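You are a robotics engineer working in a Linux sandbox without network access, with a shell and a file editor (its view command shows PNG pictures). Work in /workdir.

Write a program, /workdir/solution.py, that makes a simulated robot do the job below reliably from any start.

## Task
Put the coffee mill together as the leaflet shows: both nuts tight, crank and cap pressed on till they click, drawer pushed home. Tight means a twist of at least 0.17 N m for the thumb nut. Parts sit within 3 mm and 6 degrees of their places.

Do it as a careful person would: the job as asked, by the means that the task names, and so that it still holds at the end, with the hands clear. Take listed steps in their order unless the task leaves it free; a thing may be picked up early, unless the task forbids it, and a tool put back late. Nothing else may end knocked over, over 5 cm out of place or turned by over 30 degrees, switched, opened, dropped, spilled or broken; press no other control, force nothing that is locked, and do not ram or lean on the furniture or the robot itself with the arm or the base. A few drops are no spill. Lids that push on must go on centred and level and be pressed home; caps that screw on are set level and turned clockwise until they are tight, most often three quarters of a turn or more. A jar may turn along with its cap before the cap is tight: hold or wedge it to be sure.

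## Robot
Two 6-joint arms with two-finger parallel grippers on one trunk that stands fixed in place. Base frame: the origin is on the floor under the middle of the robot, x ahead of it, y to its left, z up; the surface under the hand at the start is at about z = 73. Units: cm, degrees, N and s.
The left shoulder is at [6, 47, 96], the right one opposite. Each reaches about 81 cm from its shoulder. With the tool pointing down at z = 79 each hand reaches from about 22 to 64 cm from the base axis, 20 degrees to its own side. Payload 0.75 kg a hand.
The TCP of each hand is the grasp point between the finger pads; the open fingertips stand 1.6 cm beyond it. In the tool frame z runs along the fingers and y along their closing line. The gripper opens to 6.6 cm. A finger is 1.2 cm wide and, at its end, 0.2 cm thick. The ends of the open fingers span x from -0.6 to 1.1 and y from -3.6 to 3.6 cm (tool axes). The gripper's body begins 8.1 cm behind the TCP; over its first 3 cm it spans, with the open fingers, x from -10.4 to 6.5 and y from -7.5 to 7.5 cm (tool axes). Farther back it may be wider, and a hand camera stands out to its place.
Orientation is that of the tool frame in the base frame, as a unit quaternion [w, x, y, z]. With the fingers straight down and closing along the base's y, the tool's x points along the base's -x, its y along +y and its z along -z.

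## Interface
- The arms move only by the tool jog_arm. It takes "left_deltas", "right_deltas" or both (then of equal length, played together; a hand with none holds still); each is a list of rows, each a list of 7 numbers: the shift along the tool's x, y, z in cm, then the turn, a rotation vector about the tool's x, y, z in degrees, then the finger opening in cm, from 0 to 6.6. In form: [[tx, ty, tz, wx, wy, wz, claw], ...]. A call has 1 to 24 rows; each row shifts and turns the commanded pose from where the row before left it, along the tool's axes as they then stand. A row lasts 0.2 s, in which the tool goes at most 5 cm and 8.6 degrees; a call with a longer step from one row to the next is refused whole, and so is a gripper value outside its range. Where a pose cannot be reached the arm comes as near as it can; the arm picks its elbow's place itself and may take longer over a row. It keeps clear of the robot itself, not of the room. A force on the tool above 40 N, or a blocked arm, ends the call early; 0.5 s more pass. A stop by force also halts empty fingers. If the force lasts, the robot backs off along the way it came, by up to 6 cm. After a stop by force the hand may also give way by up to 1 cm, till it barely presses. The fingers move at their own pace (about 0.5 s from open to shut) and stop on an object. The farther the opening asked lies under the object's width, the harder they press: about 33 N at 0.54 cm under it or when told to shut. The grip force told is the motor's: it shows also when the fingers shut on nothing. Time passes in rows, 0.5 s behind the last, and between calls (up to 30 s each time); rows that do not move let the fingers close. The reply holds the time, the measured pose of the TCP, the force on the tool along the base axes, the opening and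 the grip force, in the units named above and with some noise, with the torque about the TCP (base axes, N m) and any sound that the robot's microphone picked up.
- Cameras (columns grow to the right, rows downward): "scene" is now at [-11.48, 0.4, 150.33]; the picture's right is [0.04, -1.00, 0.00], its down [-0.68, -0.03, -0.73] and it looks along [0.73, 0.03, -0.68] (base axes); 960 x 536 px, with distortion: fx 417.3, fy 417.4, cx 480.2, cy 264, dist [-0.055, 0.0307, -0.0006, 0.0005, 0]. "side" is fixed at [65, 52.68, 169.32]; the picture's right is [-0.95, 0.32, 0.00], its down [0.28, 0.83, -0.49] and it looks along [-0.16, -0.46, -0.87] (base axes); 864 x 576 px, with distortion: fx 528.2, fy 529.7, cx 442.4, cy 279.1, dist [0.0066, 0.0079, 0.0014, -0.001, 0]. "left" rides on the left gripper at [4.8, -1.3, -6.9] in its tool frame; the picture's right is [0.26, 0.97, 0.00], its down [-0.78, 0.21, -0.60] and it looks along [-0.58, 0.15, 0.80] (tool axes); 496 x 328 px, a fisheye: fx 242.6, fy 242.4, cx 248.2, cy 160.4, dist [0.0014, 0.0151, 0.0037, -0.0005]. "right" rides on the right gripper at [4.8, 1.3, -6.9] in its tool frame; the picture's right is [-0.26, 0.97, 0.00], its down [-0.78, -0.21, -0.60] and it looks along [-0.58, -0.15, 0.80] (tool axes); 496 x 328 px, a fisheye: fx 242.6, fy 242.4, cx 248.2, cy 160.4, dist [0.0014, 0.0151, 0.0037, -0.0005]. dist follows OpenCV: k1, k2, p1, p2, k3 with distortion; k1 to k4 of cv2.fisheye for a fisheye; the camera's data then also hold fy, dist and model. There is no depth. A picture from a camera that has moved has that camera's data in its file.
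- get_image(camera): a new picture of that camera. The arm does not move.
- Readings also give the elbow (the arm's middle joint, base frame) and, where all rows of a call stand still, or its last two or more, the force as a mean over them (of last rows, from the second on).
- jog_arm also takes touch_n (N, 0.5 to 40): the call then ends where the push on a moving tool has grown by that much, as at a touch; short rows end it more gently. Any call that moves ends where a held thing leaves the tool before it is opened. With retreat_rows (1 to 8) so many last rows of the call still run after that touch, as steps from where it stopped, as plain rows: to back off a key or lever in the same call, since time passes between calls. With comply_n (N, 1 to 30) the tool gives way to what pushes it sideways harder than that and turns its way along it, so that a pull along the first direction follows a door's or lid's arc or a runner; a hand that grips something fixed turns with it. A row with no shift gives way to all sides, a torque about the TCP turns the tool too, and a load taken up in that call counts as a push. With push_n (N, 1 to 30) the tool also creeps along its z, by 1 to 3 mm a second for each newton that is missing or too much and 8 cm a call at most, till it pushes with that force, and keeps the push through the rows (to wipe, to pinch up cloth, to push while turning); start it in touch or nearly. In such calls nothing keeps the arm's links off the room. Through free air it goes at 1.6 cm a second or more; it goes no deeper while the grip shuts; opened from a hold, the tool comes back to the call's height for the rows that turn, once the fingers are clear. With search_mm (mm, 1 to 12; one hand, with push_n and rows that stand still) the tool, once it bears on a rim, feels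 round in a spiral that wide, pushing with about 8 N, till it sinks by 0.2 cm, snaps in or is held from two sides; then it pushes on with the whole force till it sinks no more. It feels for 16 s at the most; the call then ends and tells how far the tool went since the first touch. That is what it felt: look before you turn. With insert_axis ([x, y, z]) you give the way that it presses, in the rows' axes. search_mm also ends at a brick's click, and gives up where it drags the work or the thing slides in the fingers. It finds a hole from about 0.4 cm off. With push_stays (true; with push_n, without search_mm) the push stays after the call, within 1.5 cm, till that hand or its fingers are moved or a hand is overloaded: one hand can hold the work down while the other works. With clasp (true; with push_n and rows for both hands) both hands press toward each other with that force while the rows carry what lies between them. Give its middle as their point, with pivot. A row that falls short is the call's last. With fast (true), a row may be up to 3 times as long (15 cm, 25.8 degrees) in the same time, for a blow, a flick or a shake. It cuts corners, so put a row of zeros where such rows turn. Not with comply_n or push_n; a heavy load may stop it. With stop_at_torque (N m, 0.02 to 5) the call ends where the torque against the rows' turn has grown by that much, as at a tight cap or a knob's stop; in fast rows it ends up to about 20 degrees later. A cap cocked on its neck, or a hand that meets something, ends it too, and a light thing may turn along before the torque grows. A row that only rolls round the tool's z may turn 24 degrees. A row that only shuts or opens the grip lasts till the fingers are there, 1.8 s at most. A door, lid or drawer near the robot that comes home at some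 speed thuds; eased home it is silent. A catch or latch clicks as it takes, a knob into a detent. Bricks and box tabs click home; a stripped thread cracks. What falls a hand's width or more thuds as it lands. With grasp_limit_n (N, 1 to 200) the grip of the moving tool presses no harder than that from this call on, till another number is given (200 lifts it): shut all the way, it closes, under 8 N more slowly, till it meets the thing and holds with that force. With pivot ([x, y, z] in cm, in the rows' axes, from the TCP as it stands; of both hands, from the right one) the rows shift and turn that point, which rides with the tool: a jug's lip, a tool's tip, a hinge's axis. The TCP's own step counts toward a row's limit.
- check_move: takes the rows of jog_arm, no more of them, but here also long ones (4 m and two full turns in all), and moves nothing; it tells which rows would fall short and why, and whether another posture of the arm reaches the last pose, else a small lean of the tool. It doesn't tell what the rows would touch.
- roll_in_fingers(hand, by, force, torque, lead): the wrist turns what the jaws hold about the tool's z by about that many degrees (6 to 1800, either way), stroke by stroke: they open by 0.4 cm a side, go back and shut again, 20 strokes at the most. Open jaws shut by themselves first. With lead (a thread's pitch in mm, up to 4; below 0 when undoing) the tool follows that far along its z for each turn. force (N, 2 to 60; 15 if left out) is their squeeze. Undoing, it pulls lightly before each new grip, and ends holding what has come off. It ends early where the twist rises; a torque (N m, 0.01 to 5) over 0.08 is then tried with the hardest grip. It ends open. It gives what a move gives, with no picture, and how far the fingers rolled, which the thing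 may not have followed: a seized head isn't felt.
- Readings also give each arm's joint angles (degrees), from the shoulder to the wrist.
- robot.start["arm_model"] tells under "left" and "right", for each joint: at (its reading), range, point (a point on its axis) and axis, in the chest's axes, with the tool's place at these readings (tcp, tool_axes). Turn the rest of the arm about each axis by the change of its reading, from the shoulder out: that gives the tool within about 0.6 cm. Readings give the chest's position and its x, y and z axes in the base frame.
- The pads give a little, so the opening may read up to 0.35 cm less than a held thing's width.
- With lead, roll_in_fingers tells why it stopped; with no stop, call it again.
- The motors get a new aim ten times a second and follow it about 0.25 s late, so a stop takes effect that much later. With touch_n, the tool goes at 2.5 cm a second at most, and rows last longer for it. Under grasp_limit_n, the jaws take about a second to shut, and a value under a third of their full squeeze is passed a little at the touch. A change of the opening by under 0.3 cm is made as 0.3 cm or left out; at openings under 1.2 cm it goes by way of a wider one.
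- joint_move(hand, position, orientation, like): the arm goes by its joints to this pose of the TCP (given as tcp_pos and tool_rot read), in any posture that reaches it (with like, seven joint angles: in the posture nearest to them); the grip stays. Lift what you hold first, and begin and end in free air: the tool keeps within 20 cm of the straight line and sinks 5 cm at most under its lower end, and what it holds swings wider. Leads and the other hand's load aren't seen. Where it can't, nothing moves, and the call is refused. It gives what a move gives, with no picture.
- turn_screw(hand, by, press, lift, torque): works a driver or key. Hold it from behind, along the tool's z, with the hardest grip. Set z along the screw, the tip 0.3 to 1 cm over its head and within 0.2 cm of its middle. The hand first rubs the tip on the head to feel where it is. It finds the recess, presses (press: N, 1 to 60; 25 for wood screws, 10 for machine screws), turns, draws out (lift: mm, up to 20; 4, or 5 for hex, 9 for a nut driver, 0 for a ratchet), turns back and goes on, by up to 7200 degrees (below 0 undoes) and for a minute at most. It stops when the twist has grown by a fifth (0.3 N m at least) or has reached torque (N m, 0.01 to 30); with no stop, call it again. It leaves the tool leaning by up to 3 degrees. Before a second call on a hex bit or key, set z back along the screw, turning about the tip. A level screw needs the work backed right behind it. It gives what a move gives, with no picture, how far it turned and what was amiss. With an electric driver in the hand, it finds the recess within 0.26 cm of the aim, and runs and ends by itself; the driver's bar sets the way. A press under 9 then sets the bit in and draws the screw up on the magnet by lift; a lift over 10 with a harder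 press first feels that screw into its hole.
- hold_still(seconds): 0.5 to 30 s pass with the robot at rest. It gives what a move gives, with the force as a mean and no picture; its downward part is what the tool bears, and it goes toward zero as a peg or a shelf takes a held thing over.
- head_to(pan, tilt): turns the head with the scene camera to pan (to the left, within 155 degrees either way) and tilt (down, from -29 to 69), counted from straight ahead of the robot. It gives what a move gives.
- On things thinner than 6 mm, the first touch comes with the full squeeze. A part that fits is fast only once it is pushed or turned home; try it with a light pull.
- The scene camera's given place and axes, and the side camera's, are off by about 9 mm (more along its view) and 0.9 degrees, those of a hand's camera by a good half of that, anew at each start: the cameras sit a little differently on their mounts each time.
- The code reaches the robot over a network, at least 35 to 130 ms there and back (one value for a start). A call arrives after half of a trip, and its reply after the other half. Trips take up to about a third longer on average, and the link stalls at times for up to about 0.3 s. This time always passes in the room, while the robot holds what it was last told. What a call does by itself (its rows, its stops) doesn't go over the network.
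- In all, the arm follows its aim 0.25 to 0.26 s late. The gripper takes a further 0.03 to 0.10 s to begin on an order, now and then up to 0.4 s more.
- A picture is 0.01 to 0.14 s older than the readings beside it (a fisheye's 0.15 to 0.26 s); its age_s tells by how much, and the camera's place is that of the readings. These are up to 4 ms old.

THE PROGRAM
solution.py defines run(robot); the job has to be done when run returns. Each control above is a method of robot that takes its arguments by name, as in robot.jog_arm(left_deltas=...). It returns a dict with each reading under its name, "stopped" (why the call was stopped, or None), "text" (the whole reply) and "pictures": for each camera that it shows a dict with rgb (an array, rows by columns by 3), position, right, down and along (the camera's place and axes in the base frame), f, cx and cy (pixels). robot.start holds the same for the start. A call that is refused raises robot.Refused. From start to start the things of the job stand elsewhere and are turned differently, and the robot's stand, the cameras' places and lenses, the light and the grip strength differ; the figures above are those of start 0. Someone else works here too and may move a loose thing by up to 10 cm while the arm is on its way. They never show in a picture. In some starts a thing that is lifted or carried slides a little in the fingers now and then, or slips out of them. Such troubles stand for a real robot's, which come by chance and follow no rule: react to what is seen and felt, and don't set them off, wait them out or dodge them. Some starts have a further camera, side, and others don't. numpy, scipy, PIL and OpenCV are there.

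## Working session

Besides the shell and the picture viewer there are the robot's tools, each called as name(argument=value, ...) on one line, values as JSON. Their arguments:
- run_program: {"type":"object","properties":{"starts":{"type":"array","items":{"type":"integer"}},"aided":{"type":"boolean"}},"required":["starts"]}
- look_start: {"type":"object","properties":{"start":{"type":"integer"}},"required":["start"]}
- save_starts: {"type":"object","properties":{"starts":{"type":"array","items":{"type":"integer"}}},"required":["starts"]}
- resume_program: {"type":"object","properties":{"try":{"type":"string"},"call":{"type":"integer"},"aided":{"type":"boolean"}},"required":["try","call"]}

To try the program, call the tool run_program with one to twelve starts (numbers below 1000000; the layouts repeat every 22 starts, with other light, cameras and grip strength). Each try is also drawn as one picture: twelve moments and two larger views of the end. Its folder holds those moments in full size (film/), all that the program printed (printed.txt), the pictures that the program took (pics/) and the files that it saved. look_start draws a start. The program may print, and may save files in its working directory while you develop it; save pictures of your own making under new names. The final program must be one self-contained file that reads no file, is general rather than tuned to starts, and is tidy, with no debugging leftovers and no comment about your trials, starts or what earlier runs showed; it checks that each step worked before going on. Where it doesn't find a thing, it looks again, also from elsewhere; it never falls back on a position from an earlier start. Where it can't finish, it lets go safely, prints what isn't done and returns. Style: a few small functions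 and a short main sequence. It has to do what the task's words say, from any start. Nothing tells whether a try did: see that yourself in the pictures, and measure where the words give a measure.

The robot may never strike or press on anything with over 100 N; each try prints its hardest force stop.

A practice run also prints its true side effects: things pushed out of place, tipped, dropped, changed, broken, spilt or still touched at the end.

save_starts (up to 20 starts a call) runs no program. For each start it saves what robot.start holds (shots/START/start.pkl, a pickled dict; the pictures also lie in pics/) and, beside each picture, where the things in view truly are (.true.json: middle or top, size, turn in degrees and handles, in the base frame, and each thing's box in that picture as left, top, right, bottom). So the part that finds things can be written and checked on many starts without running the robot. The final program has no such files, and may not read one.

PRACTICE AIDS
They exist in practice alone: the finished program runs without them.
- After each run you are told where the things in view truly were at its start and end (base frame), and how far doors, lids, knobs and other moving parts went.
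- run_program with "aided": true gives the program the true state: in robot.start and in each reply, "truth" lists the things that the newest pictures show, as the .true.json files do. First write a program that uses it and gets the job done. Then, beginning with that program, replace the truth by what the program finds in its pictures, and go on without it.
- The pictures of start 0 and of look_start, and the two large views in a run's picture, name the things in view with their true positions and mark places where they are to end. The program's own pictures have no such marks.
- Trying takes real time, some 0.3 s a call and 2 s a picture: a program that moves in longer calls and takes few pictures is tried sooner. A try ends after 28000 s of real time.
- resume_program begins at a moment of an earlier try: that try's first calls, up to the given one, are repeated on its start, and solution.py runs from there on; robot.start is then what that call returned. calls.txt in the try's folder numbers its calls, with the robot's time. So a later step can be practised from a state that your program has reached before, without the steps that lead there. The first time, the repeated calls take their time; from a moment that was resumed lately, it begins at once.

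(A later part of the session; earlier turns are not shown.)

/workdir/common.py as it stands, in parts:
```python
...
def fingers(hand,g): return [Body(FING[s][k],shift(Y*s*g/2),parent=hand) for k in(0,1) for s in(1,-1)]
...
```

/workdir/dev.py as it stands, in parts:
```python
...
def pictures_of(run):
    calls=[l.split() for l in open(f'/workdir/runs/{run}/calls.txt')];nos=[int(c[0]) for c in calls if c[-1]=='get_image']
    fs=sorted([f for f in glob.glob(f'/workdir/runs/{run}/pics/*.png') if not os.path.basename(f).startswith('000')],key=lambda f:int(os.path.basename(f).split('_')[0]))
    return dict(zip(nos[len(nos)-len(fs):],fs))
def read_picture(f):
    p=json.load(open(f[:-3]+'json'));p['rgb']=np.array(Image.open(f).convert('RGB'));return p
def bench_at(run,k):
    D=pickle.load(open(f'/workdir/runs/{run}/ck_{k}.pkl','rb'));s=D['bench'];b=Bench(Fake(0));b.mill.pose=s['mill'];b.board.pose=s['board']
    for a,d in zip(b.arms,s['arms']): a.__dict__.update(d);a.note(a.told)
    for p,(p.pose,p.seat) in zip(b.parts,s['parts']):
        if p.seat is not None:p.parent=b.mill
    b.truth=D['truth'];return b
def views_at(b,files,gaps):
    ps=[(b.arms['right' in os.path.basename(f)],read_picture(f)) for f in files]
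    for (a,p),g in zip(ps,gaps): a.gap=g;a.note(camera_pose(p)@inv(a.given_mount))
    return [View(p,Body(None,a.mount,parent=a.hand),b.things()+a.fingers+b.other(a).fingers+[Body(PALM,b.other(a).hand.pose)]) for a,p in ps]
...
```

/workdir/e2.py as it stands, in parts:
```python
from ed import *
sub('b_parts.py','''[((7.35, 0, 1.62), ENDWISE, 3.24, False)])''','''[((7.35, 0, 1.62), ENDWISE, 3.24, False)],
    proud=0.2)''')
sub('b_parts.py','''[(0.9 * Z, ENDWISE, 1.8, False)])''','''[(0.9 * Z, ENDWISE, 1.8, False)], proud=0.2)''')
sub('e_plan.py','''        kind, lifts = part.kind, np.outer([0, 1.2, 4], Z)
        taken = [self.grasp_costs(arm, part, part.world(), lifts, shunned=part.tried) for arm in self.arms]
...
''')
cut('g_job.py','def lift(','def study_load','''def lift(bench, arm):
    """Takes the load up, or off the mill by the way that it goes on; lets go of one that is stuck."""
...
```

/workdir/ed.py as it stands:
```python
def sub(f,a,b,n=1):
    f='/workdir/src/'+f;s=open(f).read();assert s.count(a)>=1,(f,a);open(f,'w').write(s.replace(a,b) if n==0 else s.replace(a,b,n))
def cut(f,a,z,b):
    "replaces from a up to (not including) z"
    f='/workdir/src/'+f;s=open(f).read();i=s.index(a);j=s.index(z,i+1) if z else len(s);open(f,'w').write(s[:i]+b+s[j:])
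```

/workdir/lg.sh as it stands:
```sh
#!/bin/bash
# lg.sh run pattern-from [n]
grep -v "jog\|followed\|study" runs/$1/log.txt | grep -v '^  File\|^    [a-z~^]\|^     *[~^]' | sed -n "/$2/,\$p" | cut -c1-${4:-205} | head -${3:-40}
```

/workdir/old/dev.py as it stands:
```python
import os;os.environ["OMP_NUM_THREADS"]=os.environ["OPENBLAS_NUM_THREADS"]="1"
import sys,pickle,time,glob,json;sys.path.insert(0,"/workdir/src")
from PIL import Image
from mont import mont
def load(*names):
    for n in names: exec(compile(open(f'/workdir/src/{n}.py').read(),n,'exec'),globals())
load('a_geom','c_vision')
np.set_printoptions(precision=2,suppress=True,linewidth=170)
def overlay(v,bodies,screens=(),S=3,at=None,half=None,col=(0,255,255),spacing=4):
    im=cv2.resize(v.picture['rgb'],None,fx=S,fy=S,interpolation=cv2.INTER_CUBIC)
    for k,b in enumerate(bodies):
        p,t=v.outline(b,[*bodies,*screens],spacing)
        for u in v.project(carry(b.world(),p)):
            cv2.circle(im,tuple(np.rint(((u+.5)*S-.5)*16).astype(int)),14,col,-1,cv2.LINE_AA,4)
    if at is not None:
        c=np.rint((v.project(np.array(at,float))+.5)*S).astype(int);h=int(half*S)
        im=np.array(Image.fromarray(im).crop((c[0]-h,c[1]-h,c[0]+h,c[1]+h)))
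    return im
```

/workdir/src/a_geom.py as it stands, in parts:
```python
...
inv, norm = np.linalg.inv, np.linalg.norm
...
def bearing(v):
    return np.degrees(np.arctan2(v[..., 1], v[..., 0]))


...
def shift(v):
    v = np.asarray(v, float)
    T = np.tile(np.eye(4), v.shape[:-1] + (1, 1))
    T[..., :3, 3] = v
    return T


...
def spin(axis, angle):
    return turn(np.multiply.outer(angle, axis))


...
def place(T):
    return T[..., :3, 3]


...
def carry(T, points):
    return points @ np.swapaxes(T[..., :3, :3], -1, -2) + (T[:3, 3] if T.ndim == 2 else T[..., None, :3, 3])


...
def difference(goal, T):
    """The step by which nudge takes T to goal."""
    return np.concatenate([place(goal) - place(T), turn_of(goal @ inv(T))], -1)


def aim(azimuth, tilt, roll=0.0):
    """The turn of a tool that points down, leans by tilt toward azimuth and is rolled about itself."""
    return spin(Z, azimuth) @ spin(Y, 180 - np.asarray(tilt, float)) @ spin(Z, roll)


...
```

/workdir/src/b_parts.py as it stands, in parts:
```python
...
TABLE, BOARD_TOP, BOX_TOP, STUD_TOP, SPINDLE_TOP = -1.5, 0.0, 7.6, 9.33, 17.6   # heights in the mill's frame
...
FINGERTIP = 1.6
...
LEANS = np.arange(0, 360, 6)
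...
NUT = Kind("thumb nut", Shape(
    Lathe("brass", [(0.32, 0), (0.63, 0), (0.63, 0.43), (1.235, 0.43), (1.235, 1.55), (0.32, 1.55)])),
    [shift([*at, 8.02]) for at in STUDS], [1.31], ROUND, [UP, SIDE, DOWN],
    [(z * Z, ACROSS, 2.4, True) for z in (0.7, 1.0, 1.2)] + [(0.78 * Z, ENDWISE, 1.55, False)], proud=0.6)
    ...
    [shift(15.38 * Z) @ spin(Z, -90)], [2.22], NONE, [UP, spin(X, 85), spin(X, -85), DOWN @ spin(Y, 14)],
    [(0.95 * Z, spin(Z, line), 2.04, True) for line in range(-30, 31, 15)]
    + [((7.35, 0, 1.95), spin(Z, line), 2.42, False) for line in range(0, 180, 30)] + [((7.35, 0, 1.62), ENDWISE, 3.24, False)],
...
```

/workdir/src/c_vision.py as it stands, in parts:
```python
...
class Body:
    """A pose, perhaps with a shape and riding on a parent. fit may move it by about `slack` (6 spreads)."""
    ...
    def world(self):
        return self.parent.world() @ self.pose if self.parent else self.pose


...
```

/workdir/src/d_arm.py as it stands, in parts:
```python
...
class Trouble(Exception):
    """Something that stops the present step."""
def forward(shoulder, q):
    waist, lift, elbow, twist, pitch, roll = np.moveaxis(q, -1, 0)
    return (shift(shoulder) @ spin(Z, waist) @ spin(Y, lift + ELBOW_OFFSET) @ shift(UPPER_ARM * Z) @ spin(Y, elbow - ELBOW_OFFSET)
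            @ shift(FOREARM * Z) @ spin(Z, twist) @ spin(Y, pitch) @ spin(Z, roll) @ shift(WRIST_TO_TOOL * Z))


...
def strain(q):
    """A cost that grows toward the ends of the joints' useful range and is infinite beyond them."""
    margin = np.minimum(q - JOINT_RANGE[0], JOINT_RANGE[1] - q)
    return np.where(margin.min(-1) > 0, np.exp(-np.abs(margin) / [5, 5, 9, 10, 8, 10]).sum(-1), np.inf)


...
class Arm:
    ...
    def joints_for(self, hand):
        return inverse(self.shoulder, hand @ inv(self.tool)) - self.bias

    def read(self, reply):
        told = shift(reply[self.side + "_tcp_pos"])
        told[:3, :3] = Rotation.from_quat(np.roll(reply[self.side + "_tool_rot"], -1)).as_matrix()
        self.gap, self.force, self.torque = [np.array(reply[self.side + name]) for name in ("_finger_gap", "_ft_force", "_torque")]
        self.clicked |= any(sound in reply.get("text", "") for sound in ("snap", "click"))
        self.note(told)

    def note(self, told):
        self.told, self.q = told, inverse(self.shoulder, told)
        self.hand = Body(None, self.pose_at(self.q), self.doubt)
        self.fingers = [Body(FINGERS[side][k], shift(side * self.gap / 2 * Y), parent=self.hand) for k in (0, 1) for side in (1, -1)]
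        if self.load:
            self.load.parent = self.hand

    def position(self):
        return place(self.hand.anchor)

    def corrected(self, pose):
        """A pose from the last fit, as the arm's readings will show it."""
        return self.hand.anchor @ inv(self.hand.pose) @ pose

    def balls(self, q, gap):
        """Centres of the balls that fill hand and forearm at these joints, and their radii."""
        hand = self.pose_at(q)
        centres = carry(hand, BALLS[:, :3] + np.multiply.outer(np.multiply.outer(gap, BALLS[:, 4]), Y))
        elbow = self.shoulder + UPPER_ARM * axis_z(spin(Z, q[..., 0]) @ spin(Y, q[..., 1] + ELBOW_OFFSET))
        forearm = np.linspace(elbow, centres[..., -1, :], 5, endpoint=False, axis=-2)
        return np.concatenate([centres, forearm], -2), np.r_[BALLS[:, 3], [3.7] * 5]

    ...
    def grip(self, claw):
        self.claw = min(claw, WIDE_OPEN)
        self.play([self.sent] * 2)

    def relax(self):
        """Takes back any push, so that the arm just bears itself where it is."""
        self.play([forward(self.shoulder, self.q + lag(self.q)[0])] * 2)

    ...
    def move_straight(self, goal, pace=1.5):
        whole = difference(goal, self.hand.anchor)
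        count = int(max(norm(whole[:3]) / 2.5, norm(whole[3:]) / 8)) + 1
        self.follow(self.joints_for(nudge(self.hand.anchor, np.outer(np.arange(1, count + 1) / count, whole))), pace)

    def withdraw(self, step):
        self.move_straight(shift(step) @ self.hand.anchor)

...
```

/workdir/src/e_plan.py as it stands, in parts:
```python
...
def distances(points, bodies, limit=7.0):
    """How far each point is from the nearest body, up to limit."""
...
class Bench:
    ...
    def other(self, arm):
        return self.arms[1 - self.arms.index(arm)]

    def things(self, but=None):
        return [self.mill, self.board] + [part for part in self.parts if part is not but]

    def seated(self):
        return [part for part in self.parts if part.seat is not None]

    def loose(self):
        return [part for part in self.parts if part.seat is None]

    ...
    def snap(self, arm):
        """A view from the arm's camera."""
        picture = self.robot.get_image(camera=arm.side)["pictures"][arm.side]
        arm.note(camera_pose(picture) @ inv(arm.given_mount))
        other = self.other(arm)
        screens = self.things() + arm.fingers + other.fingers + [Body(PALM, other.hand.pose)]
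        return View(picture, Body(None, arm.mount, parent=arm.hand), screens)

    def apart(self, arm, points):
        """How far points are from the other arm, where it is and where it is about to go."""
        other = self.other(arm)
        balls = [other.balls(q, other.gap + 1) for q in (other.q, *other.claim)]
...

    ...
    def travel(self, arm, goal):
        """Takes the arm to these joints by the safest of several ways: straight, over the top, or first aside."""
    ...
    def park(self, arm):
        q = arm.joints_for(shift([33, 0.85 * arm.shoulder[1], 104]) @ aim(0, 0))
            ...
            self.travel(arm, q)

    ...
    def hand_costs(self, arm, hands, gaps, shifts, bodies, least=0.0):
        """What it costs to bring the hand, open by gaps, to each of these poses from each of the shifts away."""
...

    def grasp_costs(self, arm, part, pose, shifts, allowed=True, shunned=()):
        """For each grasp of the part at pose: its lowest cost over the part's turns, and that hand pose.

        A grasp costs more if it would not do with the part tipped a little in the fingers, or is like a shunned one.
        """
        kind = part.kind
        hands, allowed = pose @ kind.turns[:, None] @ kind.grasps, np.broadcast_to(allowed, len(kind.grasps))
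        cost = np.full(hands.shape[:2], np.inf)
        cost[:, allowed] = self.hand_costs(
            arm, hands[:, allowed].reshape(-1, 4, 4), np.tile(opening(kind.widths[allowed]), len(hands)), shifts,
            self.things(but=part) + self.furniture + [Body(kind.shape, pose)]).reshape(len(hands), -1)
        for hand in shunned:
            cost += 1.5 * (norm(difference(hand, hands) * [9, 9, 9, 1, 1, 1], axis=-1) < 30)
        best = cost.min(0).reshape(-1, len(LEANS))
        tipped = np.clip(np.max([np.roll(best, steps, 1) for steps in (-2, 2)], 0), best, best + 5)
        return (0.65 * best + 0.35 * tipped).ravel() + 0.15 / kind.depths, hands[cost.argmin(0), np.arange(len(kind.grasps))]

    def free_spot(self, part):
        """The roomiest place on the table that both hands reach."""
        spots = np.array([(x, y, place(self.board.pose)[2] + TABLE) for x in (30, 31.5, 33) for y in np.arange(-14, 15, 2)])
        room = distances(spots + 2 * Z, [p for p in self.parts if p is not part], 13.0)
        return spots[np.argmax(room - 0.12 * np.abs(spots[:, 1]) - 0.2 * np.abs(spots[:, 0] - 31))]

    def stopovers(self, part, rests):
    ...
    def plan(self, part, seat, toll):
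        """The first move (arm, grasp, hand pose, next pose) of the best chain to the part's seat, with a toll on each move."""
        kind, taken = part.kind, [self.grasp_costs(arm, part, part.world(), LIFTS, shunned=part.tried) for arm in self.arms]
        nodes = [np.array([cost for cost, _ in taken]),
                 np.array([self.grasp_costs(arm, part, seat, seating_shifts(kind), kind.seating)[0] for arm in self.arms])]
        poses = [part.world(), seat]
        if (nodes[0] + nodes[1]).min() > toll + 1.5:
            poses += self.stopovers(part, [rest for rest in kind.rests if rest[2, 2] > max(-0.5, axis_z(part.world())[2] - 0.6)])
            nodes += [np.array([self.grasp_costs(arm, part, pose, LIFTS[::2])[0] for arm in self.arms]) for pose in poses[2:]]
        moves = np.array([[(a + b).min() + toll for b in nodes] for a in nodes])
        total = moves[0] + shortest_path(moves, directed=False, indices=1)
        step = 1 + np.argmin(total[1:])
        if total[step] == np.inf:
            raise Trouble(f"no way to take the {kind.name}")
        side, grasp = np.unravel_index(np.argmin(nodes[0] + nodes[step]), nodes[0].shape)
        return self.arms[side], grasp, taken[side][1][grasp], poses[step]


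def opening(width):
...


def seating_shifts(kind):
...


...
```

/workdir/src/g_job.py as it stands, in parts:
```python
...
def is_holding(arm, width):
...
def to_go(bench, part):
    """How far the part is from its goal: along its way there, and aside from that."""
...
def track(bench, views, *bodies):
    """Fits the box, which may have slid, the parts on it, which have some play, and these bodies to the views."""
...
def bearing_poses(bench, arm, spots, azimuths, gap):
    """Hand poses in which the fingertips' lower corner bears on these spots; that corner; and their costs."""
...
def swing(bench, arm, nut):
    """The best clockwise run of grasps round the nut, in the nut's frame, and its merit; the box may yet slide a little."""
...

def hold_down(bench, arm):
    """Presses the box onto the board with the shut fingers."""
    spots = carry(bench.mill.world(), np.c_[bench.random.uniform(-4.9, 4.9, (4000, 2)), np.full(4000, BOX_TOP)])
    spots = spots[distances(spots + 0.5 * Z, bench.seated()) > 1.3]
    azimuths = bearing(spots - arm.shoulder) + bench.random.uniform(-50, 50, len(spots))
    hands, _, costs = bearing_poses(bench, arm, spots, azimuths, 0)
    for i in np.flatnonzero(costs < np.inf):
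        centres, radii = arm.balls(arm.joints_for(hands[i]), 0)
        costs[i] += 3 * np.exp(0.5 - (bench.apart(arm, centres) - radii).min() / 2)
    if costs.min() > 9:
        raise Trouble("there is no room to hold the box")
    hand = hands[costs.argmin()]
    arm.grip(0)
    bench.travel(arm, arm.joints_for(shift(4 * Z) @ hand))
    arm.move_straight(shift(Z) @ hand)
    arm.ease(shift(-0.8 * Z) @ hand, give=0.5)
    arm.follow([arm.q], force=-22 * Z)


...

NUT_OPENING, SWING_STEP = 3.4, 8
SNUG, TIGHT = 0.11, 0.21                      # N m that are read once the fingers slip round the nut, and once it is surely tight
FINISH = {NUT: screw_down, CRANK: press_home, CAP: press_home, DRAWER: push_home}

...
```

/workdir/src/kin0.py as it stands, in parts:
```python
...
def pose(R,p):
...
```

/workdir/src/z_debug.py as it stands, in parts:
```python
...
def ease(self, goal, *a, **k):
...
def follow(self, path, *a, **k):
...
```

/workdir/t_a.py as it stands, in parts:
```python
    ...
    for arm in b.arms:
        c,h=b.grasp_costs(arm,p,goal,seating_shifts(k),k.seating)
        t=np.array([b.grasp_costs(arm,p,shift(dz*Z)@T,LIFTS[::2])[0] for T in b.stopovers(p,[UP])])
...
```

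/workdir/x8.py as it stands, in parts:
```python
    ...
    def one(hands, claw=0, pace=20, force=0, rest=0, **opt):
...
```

```bash
cd /workdir; cp -r src bak/src_2350; python3 - <<'EOF'
from ed import *
cut('e_plan.py','    def grasp_costs(','    def free_spot','''    def grasp_costs(self, arm, part, pose, shifts, allowed=True, shunned=()):
        """For each grasp of the part at pose: its lowest cost over the part's turns, and that hand pose.

        A grasp costs more if it is like a shunned one.
        """
        kind = part.kind
        hands, allowed = pose @ kind.turns[:, None] @ kind.grasps, np.broadcast_to(allowed, len(kind.grasps))
        cost = np.full(hands.shape[:2], np.inf)
        cost[:, allowed] = self.hand_costs(
            arm, hands[:, allowed].reshape(-1, 4, 4), np.tile(opening(kind.widths[allowed]), len(hands)), shifts,
            self.things(but=part) + self.furniture + [Body(kind.shape, pose)]).reshape(len(hands), -1)
        for hand in shunned:
            cost += 1.5 * (norm(difference(hand, hands) * [9, 9, 9, 1, 1, 1], axis=-1) < 30)
        return cost.min(0) + 0.15 / kind.depths, hands[cost.argmin(0), np.arange(len(kind.grasps))]

    def seating_costs(self, arm, part, seat):
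        """What each grasp costs at the seat; more if it would not do with the part tipped a little in the fingers."""
        kind = part.kind
        cost = self.grasp_costs(arm, part, seat, seating_shifts(kind), kind.seating)[0].reshape(-1, len(LEANS))
        tipped = [np.clip(np.maximum(np.roll(cost, n, 1), np.roll(cost, -n, 1)), cost, cost + 5) for n in (1, 2)]
        return (0.4 * cost + 0.35 * tipped[0] + 0.25 * tipped[1]).ravel()

''')
sub('e_plan.py','''        nodes = [np.array([cost for cost, _ in taken]),
                 np.array([self.grasp_costs(arm, part, seat, seating_shifts(kind), kind.seating)[0] for arm in self.arms])]
''','''        nodes = [np.array([cost for cost, _ in taken]), np.array([self.seating_costs(arm, part, seat) for arm in self.arms])]
''')
EOF
sed -i 's/c,h=b.grasp_costs(arm,p,goal,seating_shifts(k),k.seating)/c,h=b.grasp_costs(arm,p,goal,seating_shifts(k),k.seating);c=b.seating_costs(arm,p,goal)/; s/,(.60.,crank(range(-60,61,15),1.0),0),(.now+1.5.,crank(range(-30,31,15)),1.5)//' t_a.py; python3 t_a.py
```

```text
now 0.5 0 ['l 2.0+0.9 line 15 tilt 54 v d0.90', 'r 1.4+4.6 line -30 tilt 36 ^ d0.45']
now 0.5 -8 ['l 2.0+2.1 line 15 tilt 54 v d0.90', 'r 0.9+4.4 line -15 tilt 36 ^ d0.45']
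now -2 0 ['l 2.0+2.1 line 15 tilt 54 v d0.90', 'r 1.4+3.3 line -30 tilt 36 ^ d0.45']
now -4.5 3 ['l 2.0+4.0 line 15 tilt 54 v d0.90', 'r 0.9+2.4 line -15 tilt 36 ^ d0.45']
now -4.5 0 ['l 2.0+4.1 line 15 tilt 54 v d0.90', 'r 0.9+2.4 line -15 tilt 36 ^ d0.45']
now -4.5 -5 ['l 2.1+4.6 line 15 tilt 54 v d0.45', 'r 0.9+2.4 line -15 tilt 36 ^ d0.45']
now -9.5 0 ['l inf+inf line -30 tilt 180 v d0.45', 'r 1.1+1.0 line 0 tilt 42 ^ d0.45']
now -9.5 5 ['l inf+inf line -30 tilt 180 v d0.45', 'r 1.1+1.1 line 0 tilt 42 ^ d0.45']
45 0.5 0 ['l 1.9+0.9 line 15 tilt 54 v d0.90', 'r 1.3+4.6 line -30 tilt 36 ^ d0.45']
45 0.5 -8 ['l 1.3+1.2 line 45 tilt 48 v d0.45', 'r 0.9+4.4 line -15 tilt 36 ^ d0.45']
45 -2 0 ['l 1.3+2.3 line 45 tilt 48 v d0.45', 'r 1.3+2.9 line -30 tilt 36 ^ d0.45']
45 -4.5 3 ['l 1.3+4.1 line 45 tilt 48 v d0.45', 'r 0.9+2.4 line -15 tilt 36 ^ d0.45']
45 -4.5 0 ['l 1.3+4.1 line 45 tilt 48 v d0.45', 'r 0.9+2.4 line -15 tilt 36 ^ d0.45']
45 -4.5 -5 ['l 1.3+4.1 line 45 tilt 48 v d0.45', 'r 0.9+2.4 line -15 tilt 36 ^ d0.45']
45 -9.5 0 ['l inf+inf line -45 tilt 180 v d0.45', 'r 1.0+1.0 line 0 tilt 42 ^ d0.45']
45 -9.5 5 ['l inf+inf line -45 tilt 180 v d0.45', 'r 0.9+1.3 line -30 tilt 30 ^ d0.45']
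```

```bash
cd /workdir; python3 - <<'EOF'
from ed import *
sub('b_parts.py','[(0.95 * Z, spin(Z, line), 2.04, True) for line in range(-30, 31, 15)]','[(Z, spin(Z, line), 2.04, True) for line in range(-45, 46, 15)]')
cut('g_job.py','def hold_down(','NUT_OPENING, SWING_STEP =','''def holding_pose(bench, arm):
    """The best pose in which the shut fingers bear on the box, clear of the other hand, and its cost."""
    spots = carry(bench.mill.world(), np.c_[bench.random.uniform(-4.9, 4.9, (4000, 2)), np.full(4000, BOX_TOP)])
    spots = spots[distances(spots + 0.5 * Z, bench.seated()) > 1.3]
    azimuths = bearing(spots - arm.shoulder) + bench.random.uniform(-50, 50, len(spots))
    hands, _, costs = bearing_poses(bench, arm, spots, azimuths, 0)
    for i in np.flatnonzero(costs < np.inf):
        centres, radii = arm.balls(arm.joints_for(hands[i]), 0)
        costs[i] += 3 * np.exp(0.5 - (bench.apart(arm, centres) - radii).min() / 2)
    return hands[costs.argmin()], costs.min()


def share_work(bench, nut):
    """Decides which hand turns the nut. Returns that arm, its grasps, and the pose in which the other holds the box."""
    options = []
    for arm in bench.arms:
        grasps, merit = swing(bench, arm, nut)
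        arm.claim = arm.joints_for(bench.mill.world() @ nut.seat @ grasps)
        hold, cost = holding_pose(bench, bench.other(arm))
        arm.claim = []
        options.append((merit / (1 + (cost / 5) ** 4), arm, grasps, hold))
        print(arm.side, len(grasps) - 1, 'merit %.1f hold %.1f' % (merit, cost), end=' | ')
    merit, *best = max(options, key=lambda option: option[0])
    if merit < 0.1:
        raise Trouble("there is no room to turn the thumb nut")
    return best


def stroke(arm, hands, claw, force):
    """Swings the hand through these poses with this claw, and back with open fingers. Returns the twist that it read."""
    if norm(place(hands[0]) - arm.position()) > 0.25:
        arm.ease(hands[0], tolerance=0.15)
    if norm(place(hands[0]) - arm.position()) > 0.6:
        raise Trouble("the hand cannot get at the thumb nut")
    arm.follow(arm.joints_for(hands[1:]), 20, claw, force)
    if not (claw or is_holding(arm, 2.4)):
        raise Trouble("the fingers lost hold of the thumb nut")
    twist = arm.torque[2]
    arm.follow(arm.joints_for(hands[-2::-1]), 20, NUT_OPENING)
    return twist


def turn_until_tight(bench, arm, nut, grasps):
    """Turns the nut, five strokes at a time, until the twist shows it tight or the fingers only slip round it.

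    The first five, with open fingers, show what twist the arm reads by itself.
    """
    heights, twists = [], []
    for _ in range(2 * 360 // (SWING_STEP * (len(grasps) - 1))):
        track(bench, [bench.snap(arm)])
        if nut.support < 0.3:
            raise Trouble("the thumb nut is not on its stud")
        heights.append(np.clip(to_go(bench, nut)[0], -0.2, NUT.proud))
        nut.seat = shift(heights[-1] * Z) @ nut.goal
        hands = arm.corrected(bench.mill.world() @ nut.seat) @ grasps
        claw, force = (0, -5 * Z * (heights[-1] > 0.5)) if twists else (NUT_OPENING, 0 * Z)
        twists.append(np.median([stroke(arm, hands, claw, force) for _ in range(5)]))
        stalled = len(heights) > 4 and heights[-4] - heights[-1] < 0.03
        if heights[-1] < 0.25 and (stalled or twists[-1] - twists[0] > TIGHT):
            return
    raise Trouble("the thumb nut did not come tight")


def screw_down(bench, nut):
    """Tightens the nut with one hand while the other presses the box onto the board."""
    for arm in bench.arms:
        bench.park(arm)
    arm, grasps, hold = share_work(bench, nut)
    holder, first = bench.other(arm), bench.mill.world() @ nut.seat @ grasps[0]
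    holder.grip(0)
    bench.travel(holder, holder.joints_for(shift(4 * Z) @ hold))
    holder.move_straight(shift(Z) @ hold)
    holder.ease(shift(-0.8 * Z) @ hold, give=0.5)
    holder.follow([holder.q], force=-22 * Z)
    arm.grip(NUT_OPENING)
    bench.travel(arm, arm.joints_for(shift(4 * Z) @ first))
    arm.move_straight(shift(1.5 * Z) @ first)
    turn_until_tight(bench, arm, nut, grasps)
    for hand in (arm, holder):
        hand.relax()
        hand.withdraw(4 * Z)


''')
sub('g_job.py','''SNUG, TIGHT = 0.11, 0.21                      # N m that are read once the fingers slip round the nut, and once it is surely tight
''','''TIGHT = 0.22                                  # N m, with a margin for the errors of the reading
''')
EOF
cat > t_a.py <<'EOF'
from dev import *
b=bench_at('038_start22',5)
for a in b.arms: a.note(forward(a.shoulder,a.joints_for(shift([33, 0.85 * a.shoulder[1], 104]) @ aim(0, 0))))
for p in b.loose(): p.pose=shift([30,0,0])
for y,yaw in ((.5,0),(.5,-8),(-4.5,3),(-4.5,-5),(-9.5,0),(-9.5,5),(-9.5,-5)):
  for n in (3,4):
    b.board.pose=shift([55.8,y,74.6]);b.mill.pose=spin(Z,yaw);print(y,yaw,'AB'[n-3],end=' ')
    B=b.parts[4]
    if n==3: B.seat,B.parent,B.pose=None,None,shift([30,0,0])
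    else: B.seat,B.parent,B.pose=B.goal,b.mill,B.goal
    try: print(share_work(b,b.parts[n])[0].side)
    except Trouble as e: print(e)
EOF
python3 t_a.py
```

```text
0.5 0 A left 5 merit 4.9 hold 1.8 | right 4 merit 2.7 hold 2.3 | left
0.5 0 B left 0 merit 0.0 hold 6.1 | right 3 merit 2.6 hold 1.4 | right
0.5 -8 A left 5 merit 4.9 hold 1.6 | right 3 merit 2.3 hold 3.0 | left
0.5 -8 B left 0 merit 0.0 hold 9.5 | right 4 merit 3.2 hold 1.4 | right
-4.5 3 A left 5 merit 4.9 hold 1.4 | right 5 merit 4.5 hold 4.3 | left
-4.5 3 B left 0 merit 0.0 hold 2.8 | right 5 merit 3.6 hold 1.5 | right
-4.5 -5 A left 5 merit 4.9 hold 1.4 | right 4 merit 3.7 hold 4.4 | left
-4.5 -5 B left 0 merit 0.0 hold 3.9 | right 5 merit 4.1 hold 1.7 | right
-9.5 0 A left 5 merit 4.6 hold 1.3 | right 5 merit 4.8 hold 11.2 | left
-9.5 0 B left 0 merit 0.0 hold 1.7 | right 5 merit 4.6 hold 1.9 | right
-9.5 5 A left 5 merit 4.6 hold 1.2 | right 5 merit 4.9 hold 6.2 | left
-9.5 5 B left 0 merit 0.0 hold 1.7 | right 5 merit 4.6 hold 2.0 | right
-9.5 -5 A left 5 merit 4.7 hold 1.3 | right 5 merit 4.8 hold 8.9 | left
-9.5 -5 B left 0 merit 0.0 hold 2.1 | right 5 merit 4.7 hold 1.8 | right
```

```bash
cd /workdir; sed -i "/print(arm.side, len(grasps) - 1, 'merit/d" src/g_job.py; ./lg.sh 038_start35 "CHECKPOINT 8 " 200 190 | grep -v "eased\|> lift\|> let_go\|measure" | awk '{$2="";$3="";print}' | head -70; cat > t_a.py <<'EOF'
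from dev import *
b=bench_at('038_start35',10);arm=b.arms[0];print(place(b.mill.world()),bearing(b.mill.world()[:,0]))
way=-b.mill.world()[:3,1]
for da in (0,15,30):
 for roll in (0,180):
  tilts=np.arange(10,86,6)
  hands = shift(place(b.mill.world()) + 3.2 * Z - 5.9 * way) @ aim(bearing(way)+da, tilts, roll) @ shift(-FINGERTIP * Z)
  q=arm.joints_for(hands);c,r=arm.balls(q,6)
  print(da,roll,'strain',strain(q).round(1),'\n   end',strain(arm.joints_for(shift(5*way)@hands)).round(1),'\n   room',((distances(c,b.things()+b.furniture)-r)).min(1).round(1))
  if da==0 and roll==0: print(q.round())
EOF
python3 t_a.py
```

```text
1197   CHECKPOINT 8 call 1197
1197   > assemble
1197   > locate
1200   overview mill [ 0. -0.01 -3.17] sup 0.64 board [55.86 -4.86 74.69] true [-0.1 0. -3. ]
1208   identify spindle cap True sup 0.80 [65.2 -7.29 74.64] tilt 1.3@134 yaw 88.2 true [ 9.5 -1.9 0.9] tilt 0 yaw -26.0 err [-0.06 0.13 -0.05]
1208   > fetch
1208   > shove 6
1216   > locate
1221   overview mill [ 0.25 3.37 -8.18] sup 0.73 board [55.86 -4.85 74.69] true [ 0.2 3.4 -8. ]
1228   identify spindle cap True sup 0.80 [65.19 -7.33 74.63] tilt 1.2@22 yaw 88.1 true [ 9.8 -4.5 0.9] tilt 0 yaw -26.0 err [ 0.03 0.1 -0.06]
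1228   TROUBLE in fetch no way to take the spindle cap
1228   TROUBLE in assemble no way to take the spindle cap
1228   > recover
1232   > assemble
1232   > locate
1234   overview mill [ 0.25 3.37 -8.2 ] sup 0.72 board [55.86 -4.85 74.69] true [ 0.2 3.4 -8. ]
1240   identify spindle cap True sup 0.84 [65.21 -7.33 74.66] tilt 1.3@32 yaw 88.1 true [ 9.8 -4.5 0.9] tilt 0 yaw -26.0 err [ 0.05 0.1 -0.04]
1240   > fetch
1240   > shove 4
1248   > locate
1252   overview mill [ 0.56 5.2 -9.86] sup 0.71 board [55.86 -4.85 74.69] true [ 0.5 5.2 -10. ]
1261   identify spindle cap True sup 0.80 [65.19 -7.34 74.65] tilt 1.0@42 yaw -124.4 true [10. -6. 0.9] tilt 0 yaw -26.0 err [-0.02 -0.01 -0.04]
1261   > pick right spindle cap tilt 53 az 56 v depth 0.45
1276   > insert
1280   > pass_gate 1.0
1310   sits spindle cap True [0.17 0.21] sup 0.73 106 true [-0.1 -0.2 17.7] tilt 2 yaw -67.0 err [ 0.06 0.21 -0.03]
1310   > press_home
1310   CHECKPOINT 9 call 1310
1310   > assemble
1310   > locate
1316   overview mill [ 0.57 5.2 -9.87] sup 0.71 board [55.86 -4.85 74.69] true [ 0.5 5.2 -10. ]
1324   identify grounds drawer True sup 0.59 [ 46.02 -15.65 74.57] tilt 0.7@90 yaw 48.3 true [ -2.5 -20.5 1.9] tilt 0 yaw 49.0 err [-0.07 0. -0.03]
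1324   > fetch
1324   > pick right grounds drawer tilt 18 az 140 ^ depth 0.90
1335   > insert
1343   TROUBLE in insert the box is not where it was
1343   TROUBLE in assemble the box is not where it was
1343   > recover
1346   > set_down
1363   > assemble
1363   > locate
1365   overview mill [ 0.57 5.2 -9.87] sup 0.71 board [55.86 -4.85 74.68] true [ 0.5 5.2 -10. ]
1372   identify grounds drawer True sup 0.63 [28.48 4.86 73.15] tilt 0.4@42 yaw 30.4 true [-24.6 -4.8 0.4] tilt 0 yaw 31.0 err [-0.01 -0.19 0.02]
1372   > fetch
1373   > pick right grounds drawer tilt 30 az 121 ^ depth 0.90
1388   > insert
1452   sits grounds drawer True [4.31 0.36] sup 0.63 395 true [-7.1 -0. 2.9] tilt 2 yaw -100.0 err [ 0.22 0.03 -0. ]
1452   > push_home
1496   gap -0.06 sup 0.66 237 2 true [-2.7 0. 2.9] tilt 0 yaw -100.0 err [0.08 0.02 0.04]
1496   CHECKPOINT 10 call 1496
1500   overview mill [ 0.56 5.2 -9.81] sup 0.71 board [55.87 -4.85 74.68] true [ 0.5 5.2 -10. ]
1500   > shove -5.201646979177377
1500   TROUBLE in shove there is no room to push the box aside
1500   > recover
1504   overview mill [ 0.55 5.2 -9.79] sup 0.72 board [55.87 -4.85 74.68] true [ 0.5 5.2 -10. ]
1504   > shove -5.200970517889613
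1504   TROUBLE in shove there is no room to push the box aside
1504   > recover
1508   overview mill [ 0.56 5.2 -9.83] sup 0.71 board [55.87 -4.85 74.68] true [ 0.5 5.2 -10. ]
1508   > shove -5.200724794934954
1508   TROUBLE in shove there is no room to push the box aside
1508   > recover
1512   overview mill [ 0.56 5.2 -9.82] sup 0.71 board [55.87 -4.85 74.68] true [ 0.5 5.2 -10. ]
1512   > shove -5.200460807599267
1512   TROUBLE in shove there is no room to push the box aside
1512   > recover
1516   overview mill [ 0.55 5.2 -9.81] sup 0.71 board [55.87 -4.84 74.68] true [ 0.5 5.2 -10. ]
1516   > shove -5.199210287697584
1516   TROUBLE in shove there is no room to push the box aside
1516   > recover
[56.38  0.33 74.69] -10.668764146592283
0 0 strain [inf inf inf inf inf inf inf inf inf inf inf inf inf] 
   end [inf inf inf inf inf inf inf inf inf inf inf inf inf] 
   room [-0.7 -0.7 -0.1  0.3  0.1 -0.  -0.   0.   0.1  0.1  0.1 -0.6 -1.6]
[[-35.  76.  11. -10.  91.  66.]
 [-33.  76.  11. -16.  89.  68.]
 [-32.  77.  11. -21.  86.  70.]
 [-30.  78.  11. -27.  84.  73.]
 [-28.  79.  11. -33.  83.  76.]
 [-27.  80.  11. -40.  81.  79.]
 [-25.  76.  22. -47.  76.  86.]
 [-24.  76.  26. -54.  75.  92.]
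 [-22.  77.  28. -61.  75.  97.]
 [-21.  79.  28. -68.  76. 101.]
 [-20.  82.  26. -74.  77. 104.]
 [-20.  86.  21. -80.  80. 105.]
 [-19.  93.  11. -85.  82. 104.]]
0 180 strain [inf inf inf inf inf inf inf inf inf inf inf inf inf] 
   end [inf inf inf inf inf inf inf inf inf inf inf inf inf] 
   room [ 0.1  0.5  0.4  0.2  0.  -0.  -0.   0.  -0.3 -1.8 -2.4 -3.3 -4.6]
15 0 strain [inf inf inf 1.8 0.7 0.4 0.3 0.3 0.3 0.4 0.6 1.  inf] 
   end [inf inf inf inf inf 1.5 0.9 0.7 0.7 0.8 1.1 inf inf] 
   room [-2.1 -1.4 -1.1 -0.9 -0.9 -0.9 -0.8 -0.8 -0.7 -0.7 -0.7 -0.6 -1.7]
15 180 strain [inf inf inf 1.  0.5 0.4 0.3 0.3 0.3 0.5 0.7 inf inf] 
   end [inf inf inf inf inf 1.1 0.7 0.6 0.7 0.8 inf inf inf] 
   room [-0.5 -0.9 -0.9 -0.9 -0.9 -0.8 -0.8 -0.8 -0.7 -1.8 -2.4 -3.3 -4.7]
30 0 strain [inf inf 1.4 0.4 0.2 0.1 0.1 0.1 0.1 0.1 0.2 0.3 0.5] 
   end [inf inf inf inf 0.6 0.3 0.2 0.2 0.2 0.2 0.3 0.4 0.7] 
   room [-2.1 -1.5 -1.5 -1.5 -1.5 -1.3 -1.3 -1.3 -1.3 -1.3 -1.3 -1.3 -1.7]
30 180 strain [inf inf 0.8 0.3 0.2 0.1 0.1 0.1 0.1 0.1 0.2 0.3 0.5] 
   end [inf inf inf 1.2 0.4 0.3 0.2 0.2 0.2 0.2 0.3 0.4 0.8] 
   room [-1.3 -1.4 -1.4 -1.3 -1.3 -1.3 -1.3 -1.3 -1.3 -1.8 -2.4 -3.3 -4.7]
```

```bash
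cd /workdir; awk '$1>=1335 && $1<=1344' runs/038_start35/log.txt | cut -c1-170; awk '$1>=1208 && $1<=1216' runs/038_start35/log.txt | grep jog | cut -c1-150;  cat > t_a.py <<'EOF'
from dev import *
run='038_start35';b=bench_at(run,9);P=pictures_of(run);cs=[c for c in P if 1341<=c<=1343];print([P[c] for c in cs])
V=views_at(b,[P[c] for c in cs],[1.4,6.6])
ims=[overlay(v,[b.mill]+b.seated(),S=2) for v in V]
try: track(b,V)
except Trouble as e: print(e)
print([(x.points,round(x.support,2)) for x in [b.mill]+b.seated()])
Image.fromarray(np.concatenate(ims,1)).save('v/a.png')
EOF
python3 t_a.py
```

```text
1335 2587  141   study grounds drawer sup 0.51 moved [-0.1   0.12  0.08 -0.79 -0.35  0.86] gap 1.4
1335 2587  141 > insert 
1336 2588  141    jog r 8 claw 0.0  pos [53.97, -22.66, 90.97] F [15.5, 6.2, -1.0] M [-0.04, -0.24, -0.06] gap 1.4 29.6 
1336 2588  141    followed right q [22. 41. 57. 13. 83. 60.] miss [-0.02 -0.42  0.29  0.04 -0.04 -0.04] [-0.06 -0.03  0.24]
1337 2590  141    jog r 24 claw 0.0  pos [42.42, -1.32, 90.71] F [-6.6, -9.8, -0.3] M [-0.05, 0.15, -0.06] gap 1.4 30.3 
1338 2591  141    jog r 8 claw 0.0  pos [36.31, 4.87, 91.41] F [-3.9, -8.9, -0.9] M [-0.09, 0.16, -0.09] gap 1.4 30.1 
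1338 2591  141    followed right q [ 66.  43.  55. -22.  68. -98.] miss [-0.37  0.2  -0.03  0.04 -0.16 -0.39] [ 0.34 -0.15 -0.18]
1339 2591  141    jog r 8 claw 0.0  pos [36.52, 4.57, 79.06] F [-6.3, -15.1, 0.8] M [0.08, -0.07, 0.03] gap 1.4 29.9 
1339 2591  141    followed right q [ 66.  58.  50. -22.  67. -99.] miss [-0.06  0.34 -0.61  0.11  0.59 -0.02] [ 0.04 -0.04 -0.05]
1340 2592  141    jog l 2 claw 6.6  pos [32.49, 40.21, 103.79] F [0.4, -0.2, -0.6] M [-0.01, -0.04, -0.02] gap 6.55 0.0 
1341 2594  142    jog r 11 claw 0.0  pos [38.11, 4.9, 78.8] F [-7.1, -17.2, 0.6] M [0.15, -0.13, 0.09] gap 1.4 30.2 
1341 2594  142    followed right q [ 65.  64.  38. -22.  74. -96.] miss [ 0.01  0.46 -0.67 -0.32  0.28  0.12] [ 0.12  0.01 -0.09]
1342 2594  142   study grounds drawer sup 0.53 moved [-0.05  0.02  0.08 -0.33 -0.68 -0.01] gap 1.4
1343 2595  142 TROUBLE in insert the box is not where it was
1343 2595  142 TROUBLE in assemble the box is not where it was
1343 2595  142 > recover 
1344 2596  142    jog l 2 claw 6.6  pos [32.49, 40.22, 103.8] F [1.2, 0.6, 0.2] M [-0.04, -0.03, 0.02] gap 6.55 0.1 
1209 2450  127    jog r 2 claw 6.0  pos [63.69, -13.54, 80.39] F [-5.5, -2.7, 3.0] M [0.09, 0.12, 0.15] gap 5.99 0.0 
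1210 2450  127    jog r 8 claw 6.0  pos [62.91, -13.85, 97.57] F [12.7, 5.4, -3.2] M [-0.06, -0.12, -0.09] gap 5.99 0.1 
1211 2452  127    jog r 22 claw 6.0  pos [52.81, -14.08, 97.79] F [12.0, 4.2, -2.1] M [0.13, -0.11, -0.18] gap 5.99 0.1 
1212 2453  127    jog r 9 claw 6.0  pos [54.11, -13.24, 81.72] F [-9.8, -4.4, 3.6] M [0.01, 0.05, 0.07] gap 5.99 0.1 
1213 2453  127    jog r 8 claw 6.0  pos [54.28, -12.29, 77.87] F [-8.9, -4.8, 3.6] M [-0.06, 0.1, 0.18] gap 5.99 0.1 
1214 2459  127    jog r 24 claw 6.0  pos [56.49, -11.3, 77.51] F [-12.8, -13.6, 4.0] M [0.04, -0.09, 0.11] gap 5.99 0.0 
1215 2468  127    jog r 22 claw 6.0  pos [56.79, -8.16, 77.49] F [-13.1, -14.4, 2.6] M [0.1, -0.1, 0.02] gap 6.01 0.8 
1216 2470  127    jog r 9 claw 6.0  pos [56.36, -10.65, 79.46] F [15.4, 6.4, -6.1] M [-0.06, -0.18, -0.09] gap 5.99 0.0 
['/workdir/runs/038_start35/pics/1407_right.png', '/workdir/runs/038_start35/pics/1408_left.png']
[(16, np.float64(0.25)), (0, 0.0), (0, 0.0), (0, 0.0), (0, 0.0), (0, 0.0), (0, 0.0), (0, 0.0), (0, 0.0), (0, 0.0)]
```

View /workdir/v/a.png

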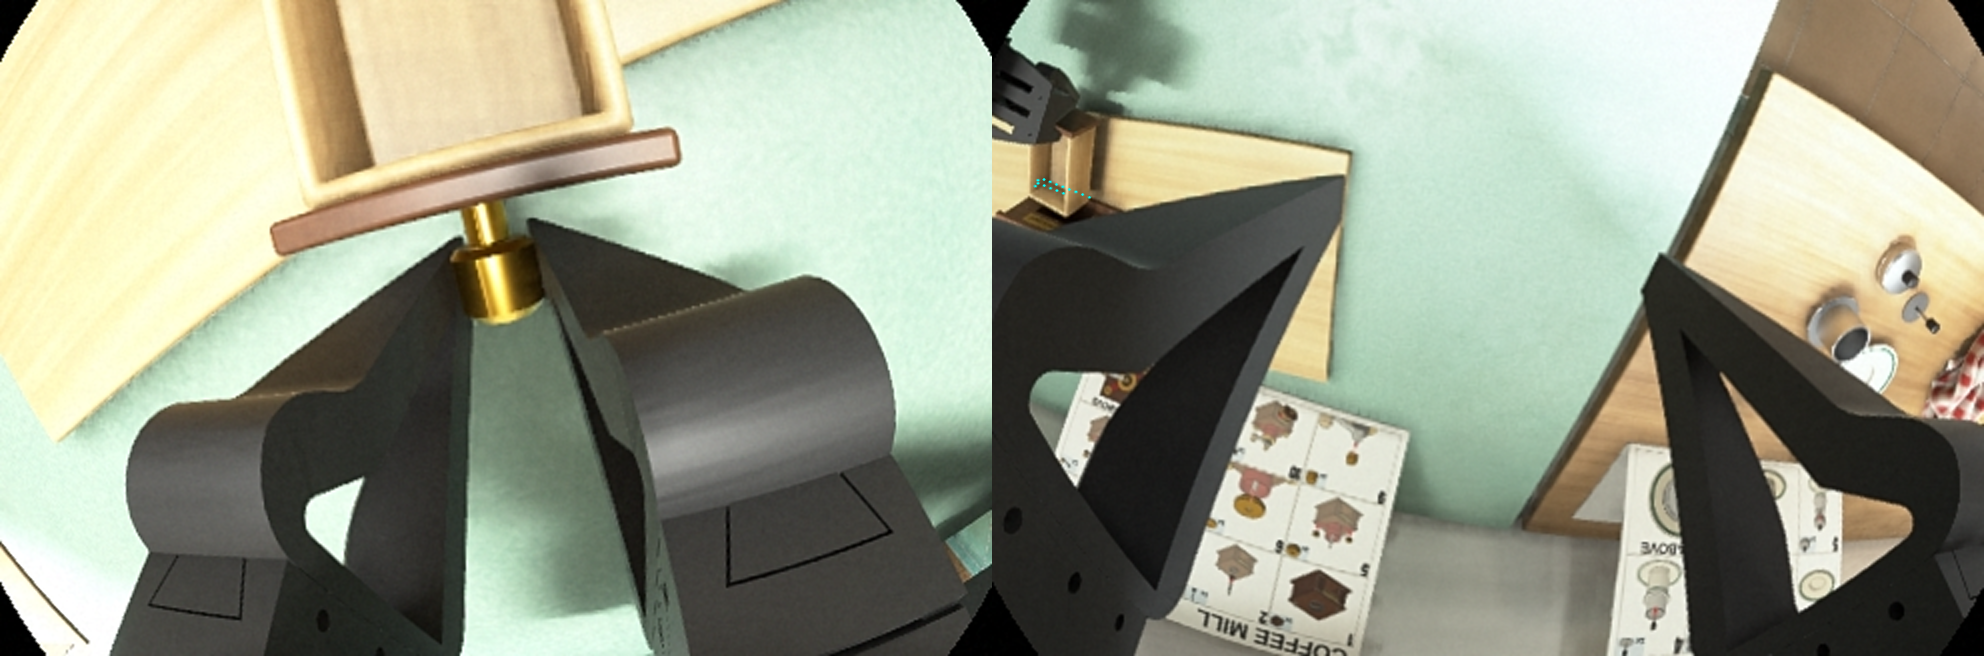

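```bash
cd /workdir; cat > t_a.py <<'EOF'
from dev import *
run='038_start42';P=pictures_of(run);cs=[c for c in P if c<=38];print([(c,P[c][-14:]) for c in cs])
ims=[cv2.resize(read_picture(P[c])['rgb'],(496,328)) for c in cs]
while len(ims)%4: ims.append(ims[0]*0)
Image.fromarray(np.concatenate([np.concatenate(ims[i:i+4],1) for i in range(0,len(ims),4)])).save('v/a.png')
EOF
python3 t_a.py; grep "bias" runs/038_start42/log.txt;  grep "bias" runs/038_start{22,33,43}/log.txt | cut -c1-200; awk '$1<=38' runs/038_start42/log.txt | grep -v "followed" | cut -c1-120 | tail -28
```

```text
[(4, '/005_scene.png'), (6, 's/007_left.png'), (8, 's/009_left.png'), (10, '/012_right.png'), (12, '/014_right.png'), (15, 's/018_left.png'), (17, 's/021_left.png'), (21, 's/026_left.png'), (24, 's/030_left.png'), (29, 's/036_left.png'), (34, 's/043_left.png'), (36, 's/046_left.png'), (38, 's/049_left.png')]
 261  431   71 bias [-0.18  1.1  -0.9   2.09  1.1  -1.51] [ 0.04  0.08  0.24 -0.37  0.01 -0.98]
 261  431   71 bias [ 0.75  0.81 -0.59 -2.41  0.06 -0.96] [ 0.02  0.11  0.16  0.35 -0.03 -0.63]
runs/038_start22/log.txt:  64  131   22 bias [-0.51  0.04 -0.    2.1   0.4   1.69] [ 0.06  0.03  0.05 -0.15  0.1   1.08]
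runs/038_start22/log.txt:  64  131   22 bias [ 0.58  0.09 -0.46 -0.77 -0.03 -0.6 ] [-0.01  0.03  0.23  0.22 -0.16 -0.39]
runs/038_start33/log.txt:  61  122   22 bias [-0.21  0.1  -0.43 -0.67 -0.9  -2.58] [-0.14 -0.03 -0.01 -0.25  0.27 -1.65]
runs/038_start33/log.txt:  61  122   22 bias [ 0.71 -0.02 -0.1  -3.3   0.13 -1.09] [-0.01  0.06  0.07  0.36 -0.03 -0.7 ]
runs/038_start43/log.txt:  61  133   23 bias [ 1.09 -0.5   0.07 -2.52 -0.21 -0.42] [ 0.18 -0.03 -0.1  -0.33  0.03 -0.27]
runs/038_start43/log.txt:  61  133   23 bias [ 1.02 -0.29 -0.03 -2.26 -1.56 -2.6 ] [ 0.03  0.03 -0.08  0.15  0.09 -1.67]
   0    0    1 > get_ready 
   1    2    1    jog l 22 claw 6.6  pos [33.39, 40.02, 103.86] F [7.3, -1.4, 3.8] M [0.06, 0.32, 0.01] gap 6.61 0.0 
   2    3    1    jog r 15 claw 6.6  pos [33.34, -39.97, 103.84] F [6.2, 2.9, 3.2] M [-0.12, 0.2, 0.02] gap 6.61 0.0 
   5    8    2    jog l 2 claw 2.0  pos [33.37, 40.11, 103.8] F [4.4, -1.5, 1.7] M [0.16, 0.06, 0.02] gap 1.99 0.1 
   7    9    2    jog l 2 claw 5.5  pos [33.36, 40.13, 103.8] F [4.0, -0.2, 0.6] M [-0.12, 0.01, 0.01] gap 5.49 0.1 
   9   18    4    jog r 2 claw 2.0  pos [33.33, -40.07, 103.82] F [7.2, 1.8, 2.9] M [-0.14, 0.21, 0.02] gap 1.99 0.1 
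  11   19    4    jog r 2 claw 5.5  pos [33.31, -40.03, 103.82] F [4.4, 1.8, -0.6] M [-0.06, -0.18, 0.02] gap 5.49 0.0 
  13   28    5    jog l 24 claw 5.5  pos [45.34, -4.25, 94.86] F [-10.5, 12.6, -1.5] M [0.24, 0.07, -0.08] gap 5.49 0.0 
  14   29    5    jog l 1 claw 5.5  pos [45.36, -4.28, 94.9] F [-10.1, 10.8, -1.2] M [0.25, 0.15, -0.09] gap 5.49 0.0 
  16   34    6    jog l 18 claw 5.5  pos [52.17, -7.36, 90.45] F [-11.0, 11.2, 1.3] M [0.18, 0.13, -0.17] gap 5.49 0.1 
  18   38    7    jog l 5 claw 5.5  pos [51.62, -6.72, 98.93] F [14.5, -13.2, -0.5] M [-0.21, -0.07, 0.13] gap 5.49 0.1 
  19   39    7    jog l 12 claw 5.5  pos [43.16, -9.09, 98.38] F [9.3, -16.3, 0.8] M [-0.2, 0.0, -0.06] gap 5.49 0.0 
  20   40    7    jog l 5 claw 5.5  pos [43.62, -9.68, 91.63] F [-9.4, 16.7, -1.5] M [-0.27, -0.12, -0.08] gap 5.49 0.1 
  22   45    8    jog l 24 claw 5.5  pos [55.87, -4.1, 91.83] F [-9.3, 10.5, 0.7] M [0.12, 0.28, 0.07] gap 5.49 0.1 
  23   46    8    jog l 2 claw 5.5  pos [55.81, -4.15, 90.3] F [-11.5, 13.6, 1.0] M [0.01, 0.16, 0.01] gap 5.49 0.0 
  25   49    8    jog l 3 claw 5.5  pos [55.62, -4.03, 91.73] F [15.6, -17.5, -1.1] M [0.08, 0.18, 0.04] gap 5.49 0.2 
  26   51    8    jog l 24 claw 5.5  pos [49.18, -3.83, 91.24] F [13.6, -16.2, -2.6] M [-0.16, -0.25, 0.0] gap 5.49 0.0 
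  27   52    8    jog l 2 claw 5.5  pos [48.69, -3.78, 91.14] F [8.4, -8.2, -2.6] M [-0.14, -0.3, -0.01] gap 5.49 0.1 
  28   52    8    jog l 3 claw 5.5  pos [48.78, -3.95, 89.86] F [-9.0, 8.9, 0.8] M [0.25, 0.13, -0.06] gap 5.49 0.1 
  30   58    9    jog l 6 claw 5.5  pos [48.01, -3.09, 99.12] F [14.4, -13.8, 1.9] M [-0.07, 0.03, 0.01] gap 5.49 0.1 
  31   60    9    jog l 24 claw 5.5  pos [43.8, -6.86, 96.21] F [-1.2, 1.6, 2.9] M [-0.13, 0.07, 0.0] gap 5.49 0.2 
  32   62    9    jog l 14 claw 5.5  pos [39.88, -10.98, 98.36] F [-2.0, 6.6, 1.0] M [-0.15, 0.11, -0.25] gap 5.49 0.1 
  33   62    9    jog l 5 claw 5.5  pos [40.08, -11.84, 92.1] F [-3.8, 16.7, 0.8] M [-0.17, 0.09, -0.23] gap 5.49 0.1 
  35   68   10    jog l 16 claw 5.5  pos [52.09, 11.08, 96.43] F [10.4, -12.1, 0.9] M [0.26, 0.1, 0.06] gap 5.49 0.2 
  37   74   11    jog l 24 claw 5.5  pos [41.16, 16.2, 96.67] F [8.0, -7.7, -0.4] M [-0.16, -0.28, -0.06] gap 5.49 0.1 
  38   78   12 TROUBLE in get_ready the left camera did not make out the mill
  38   78   12 > recover 
```

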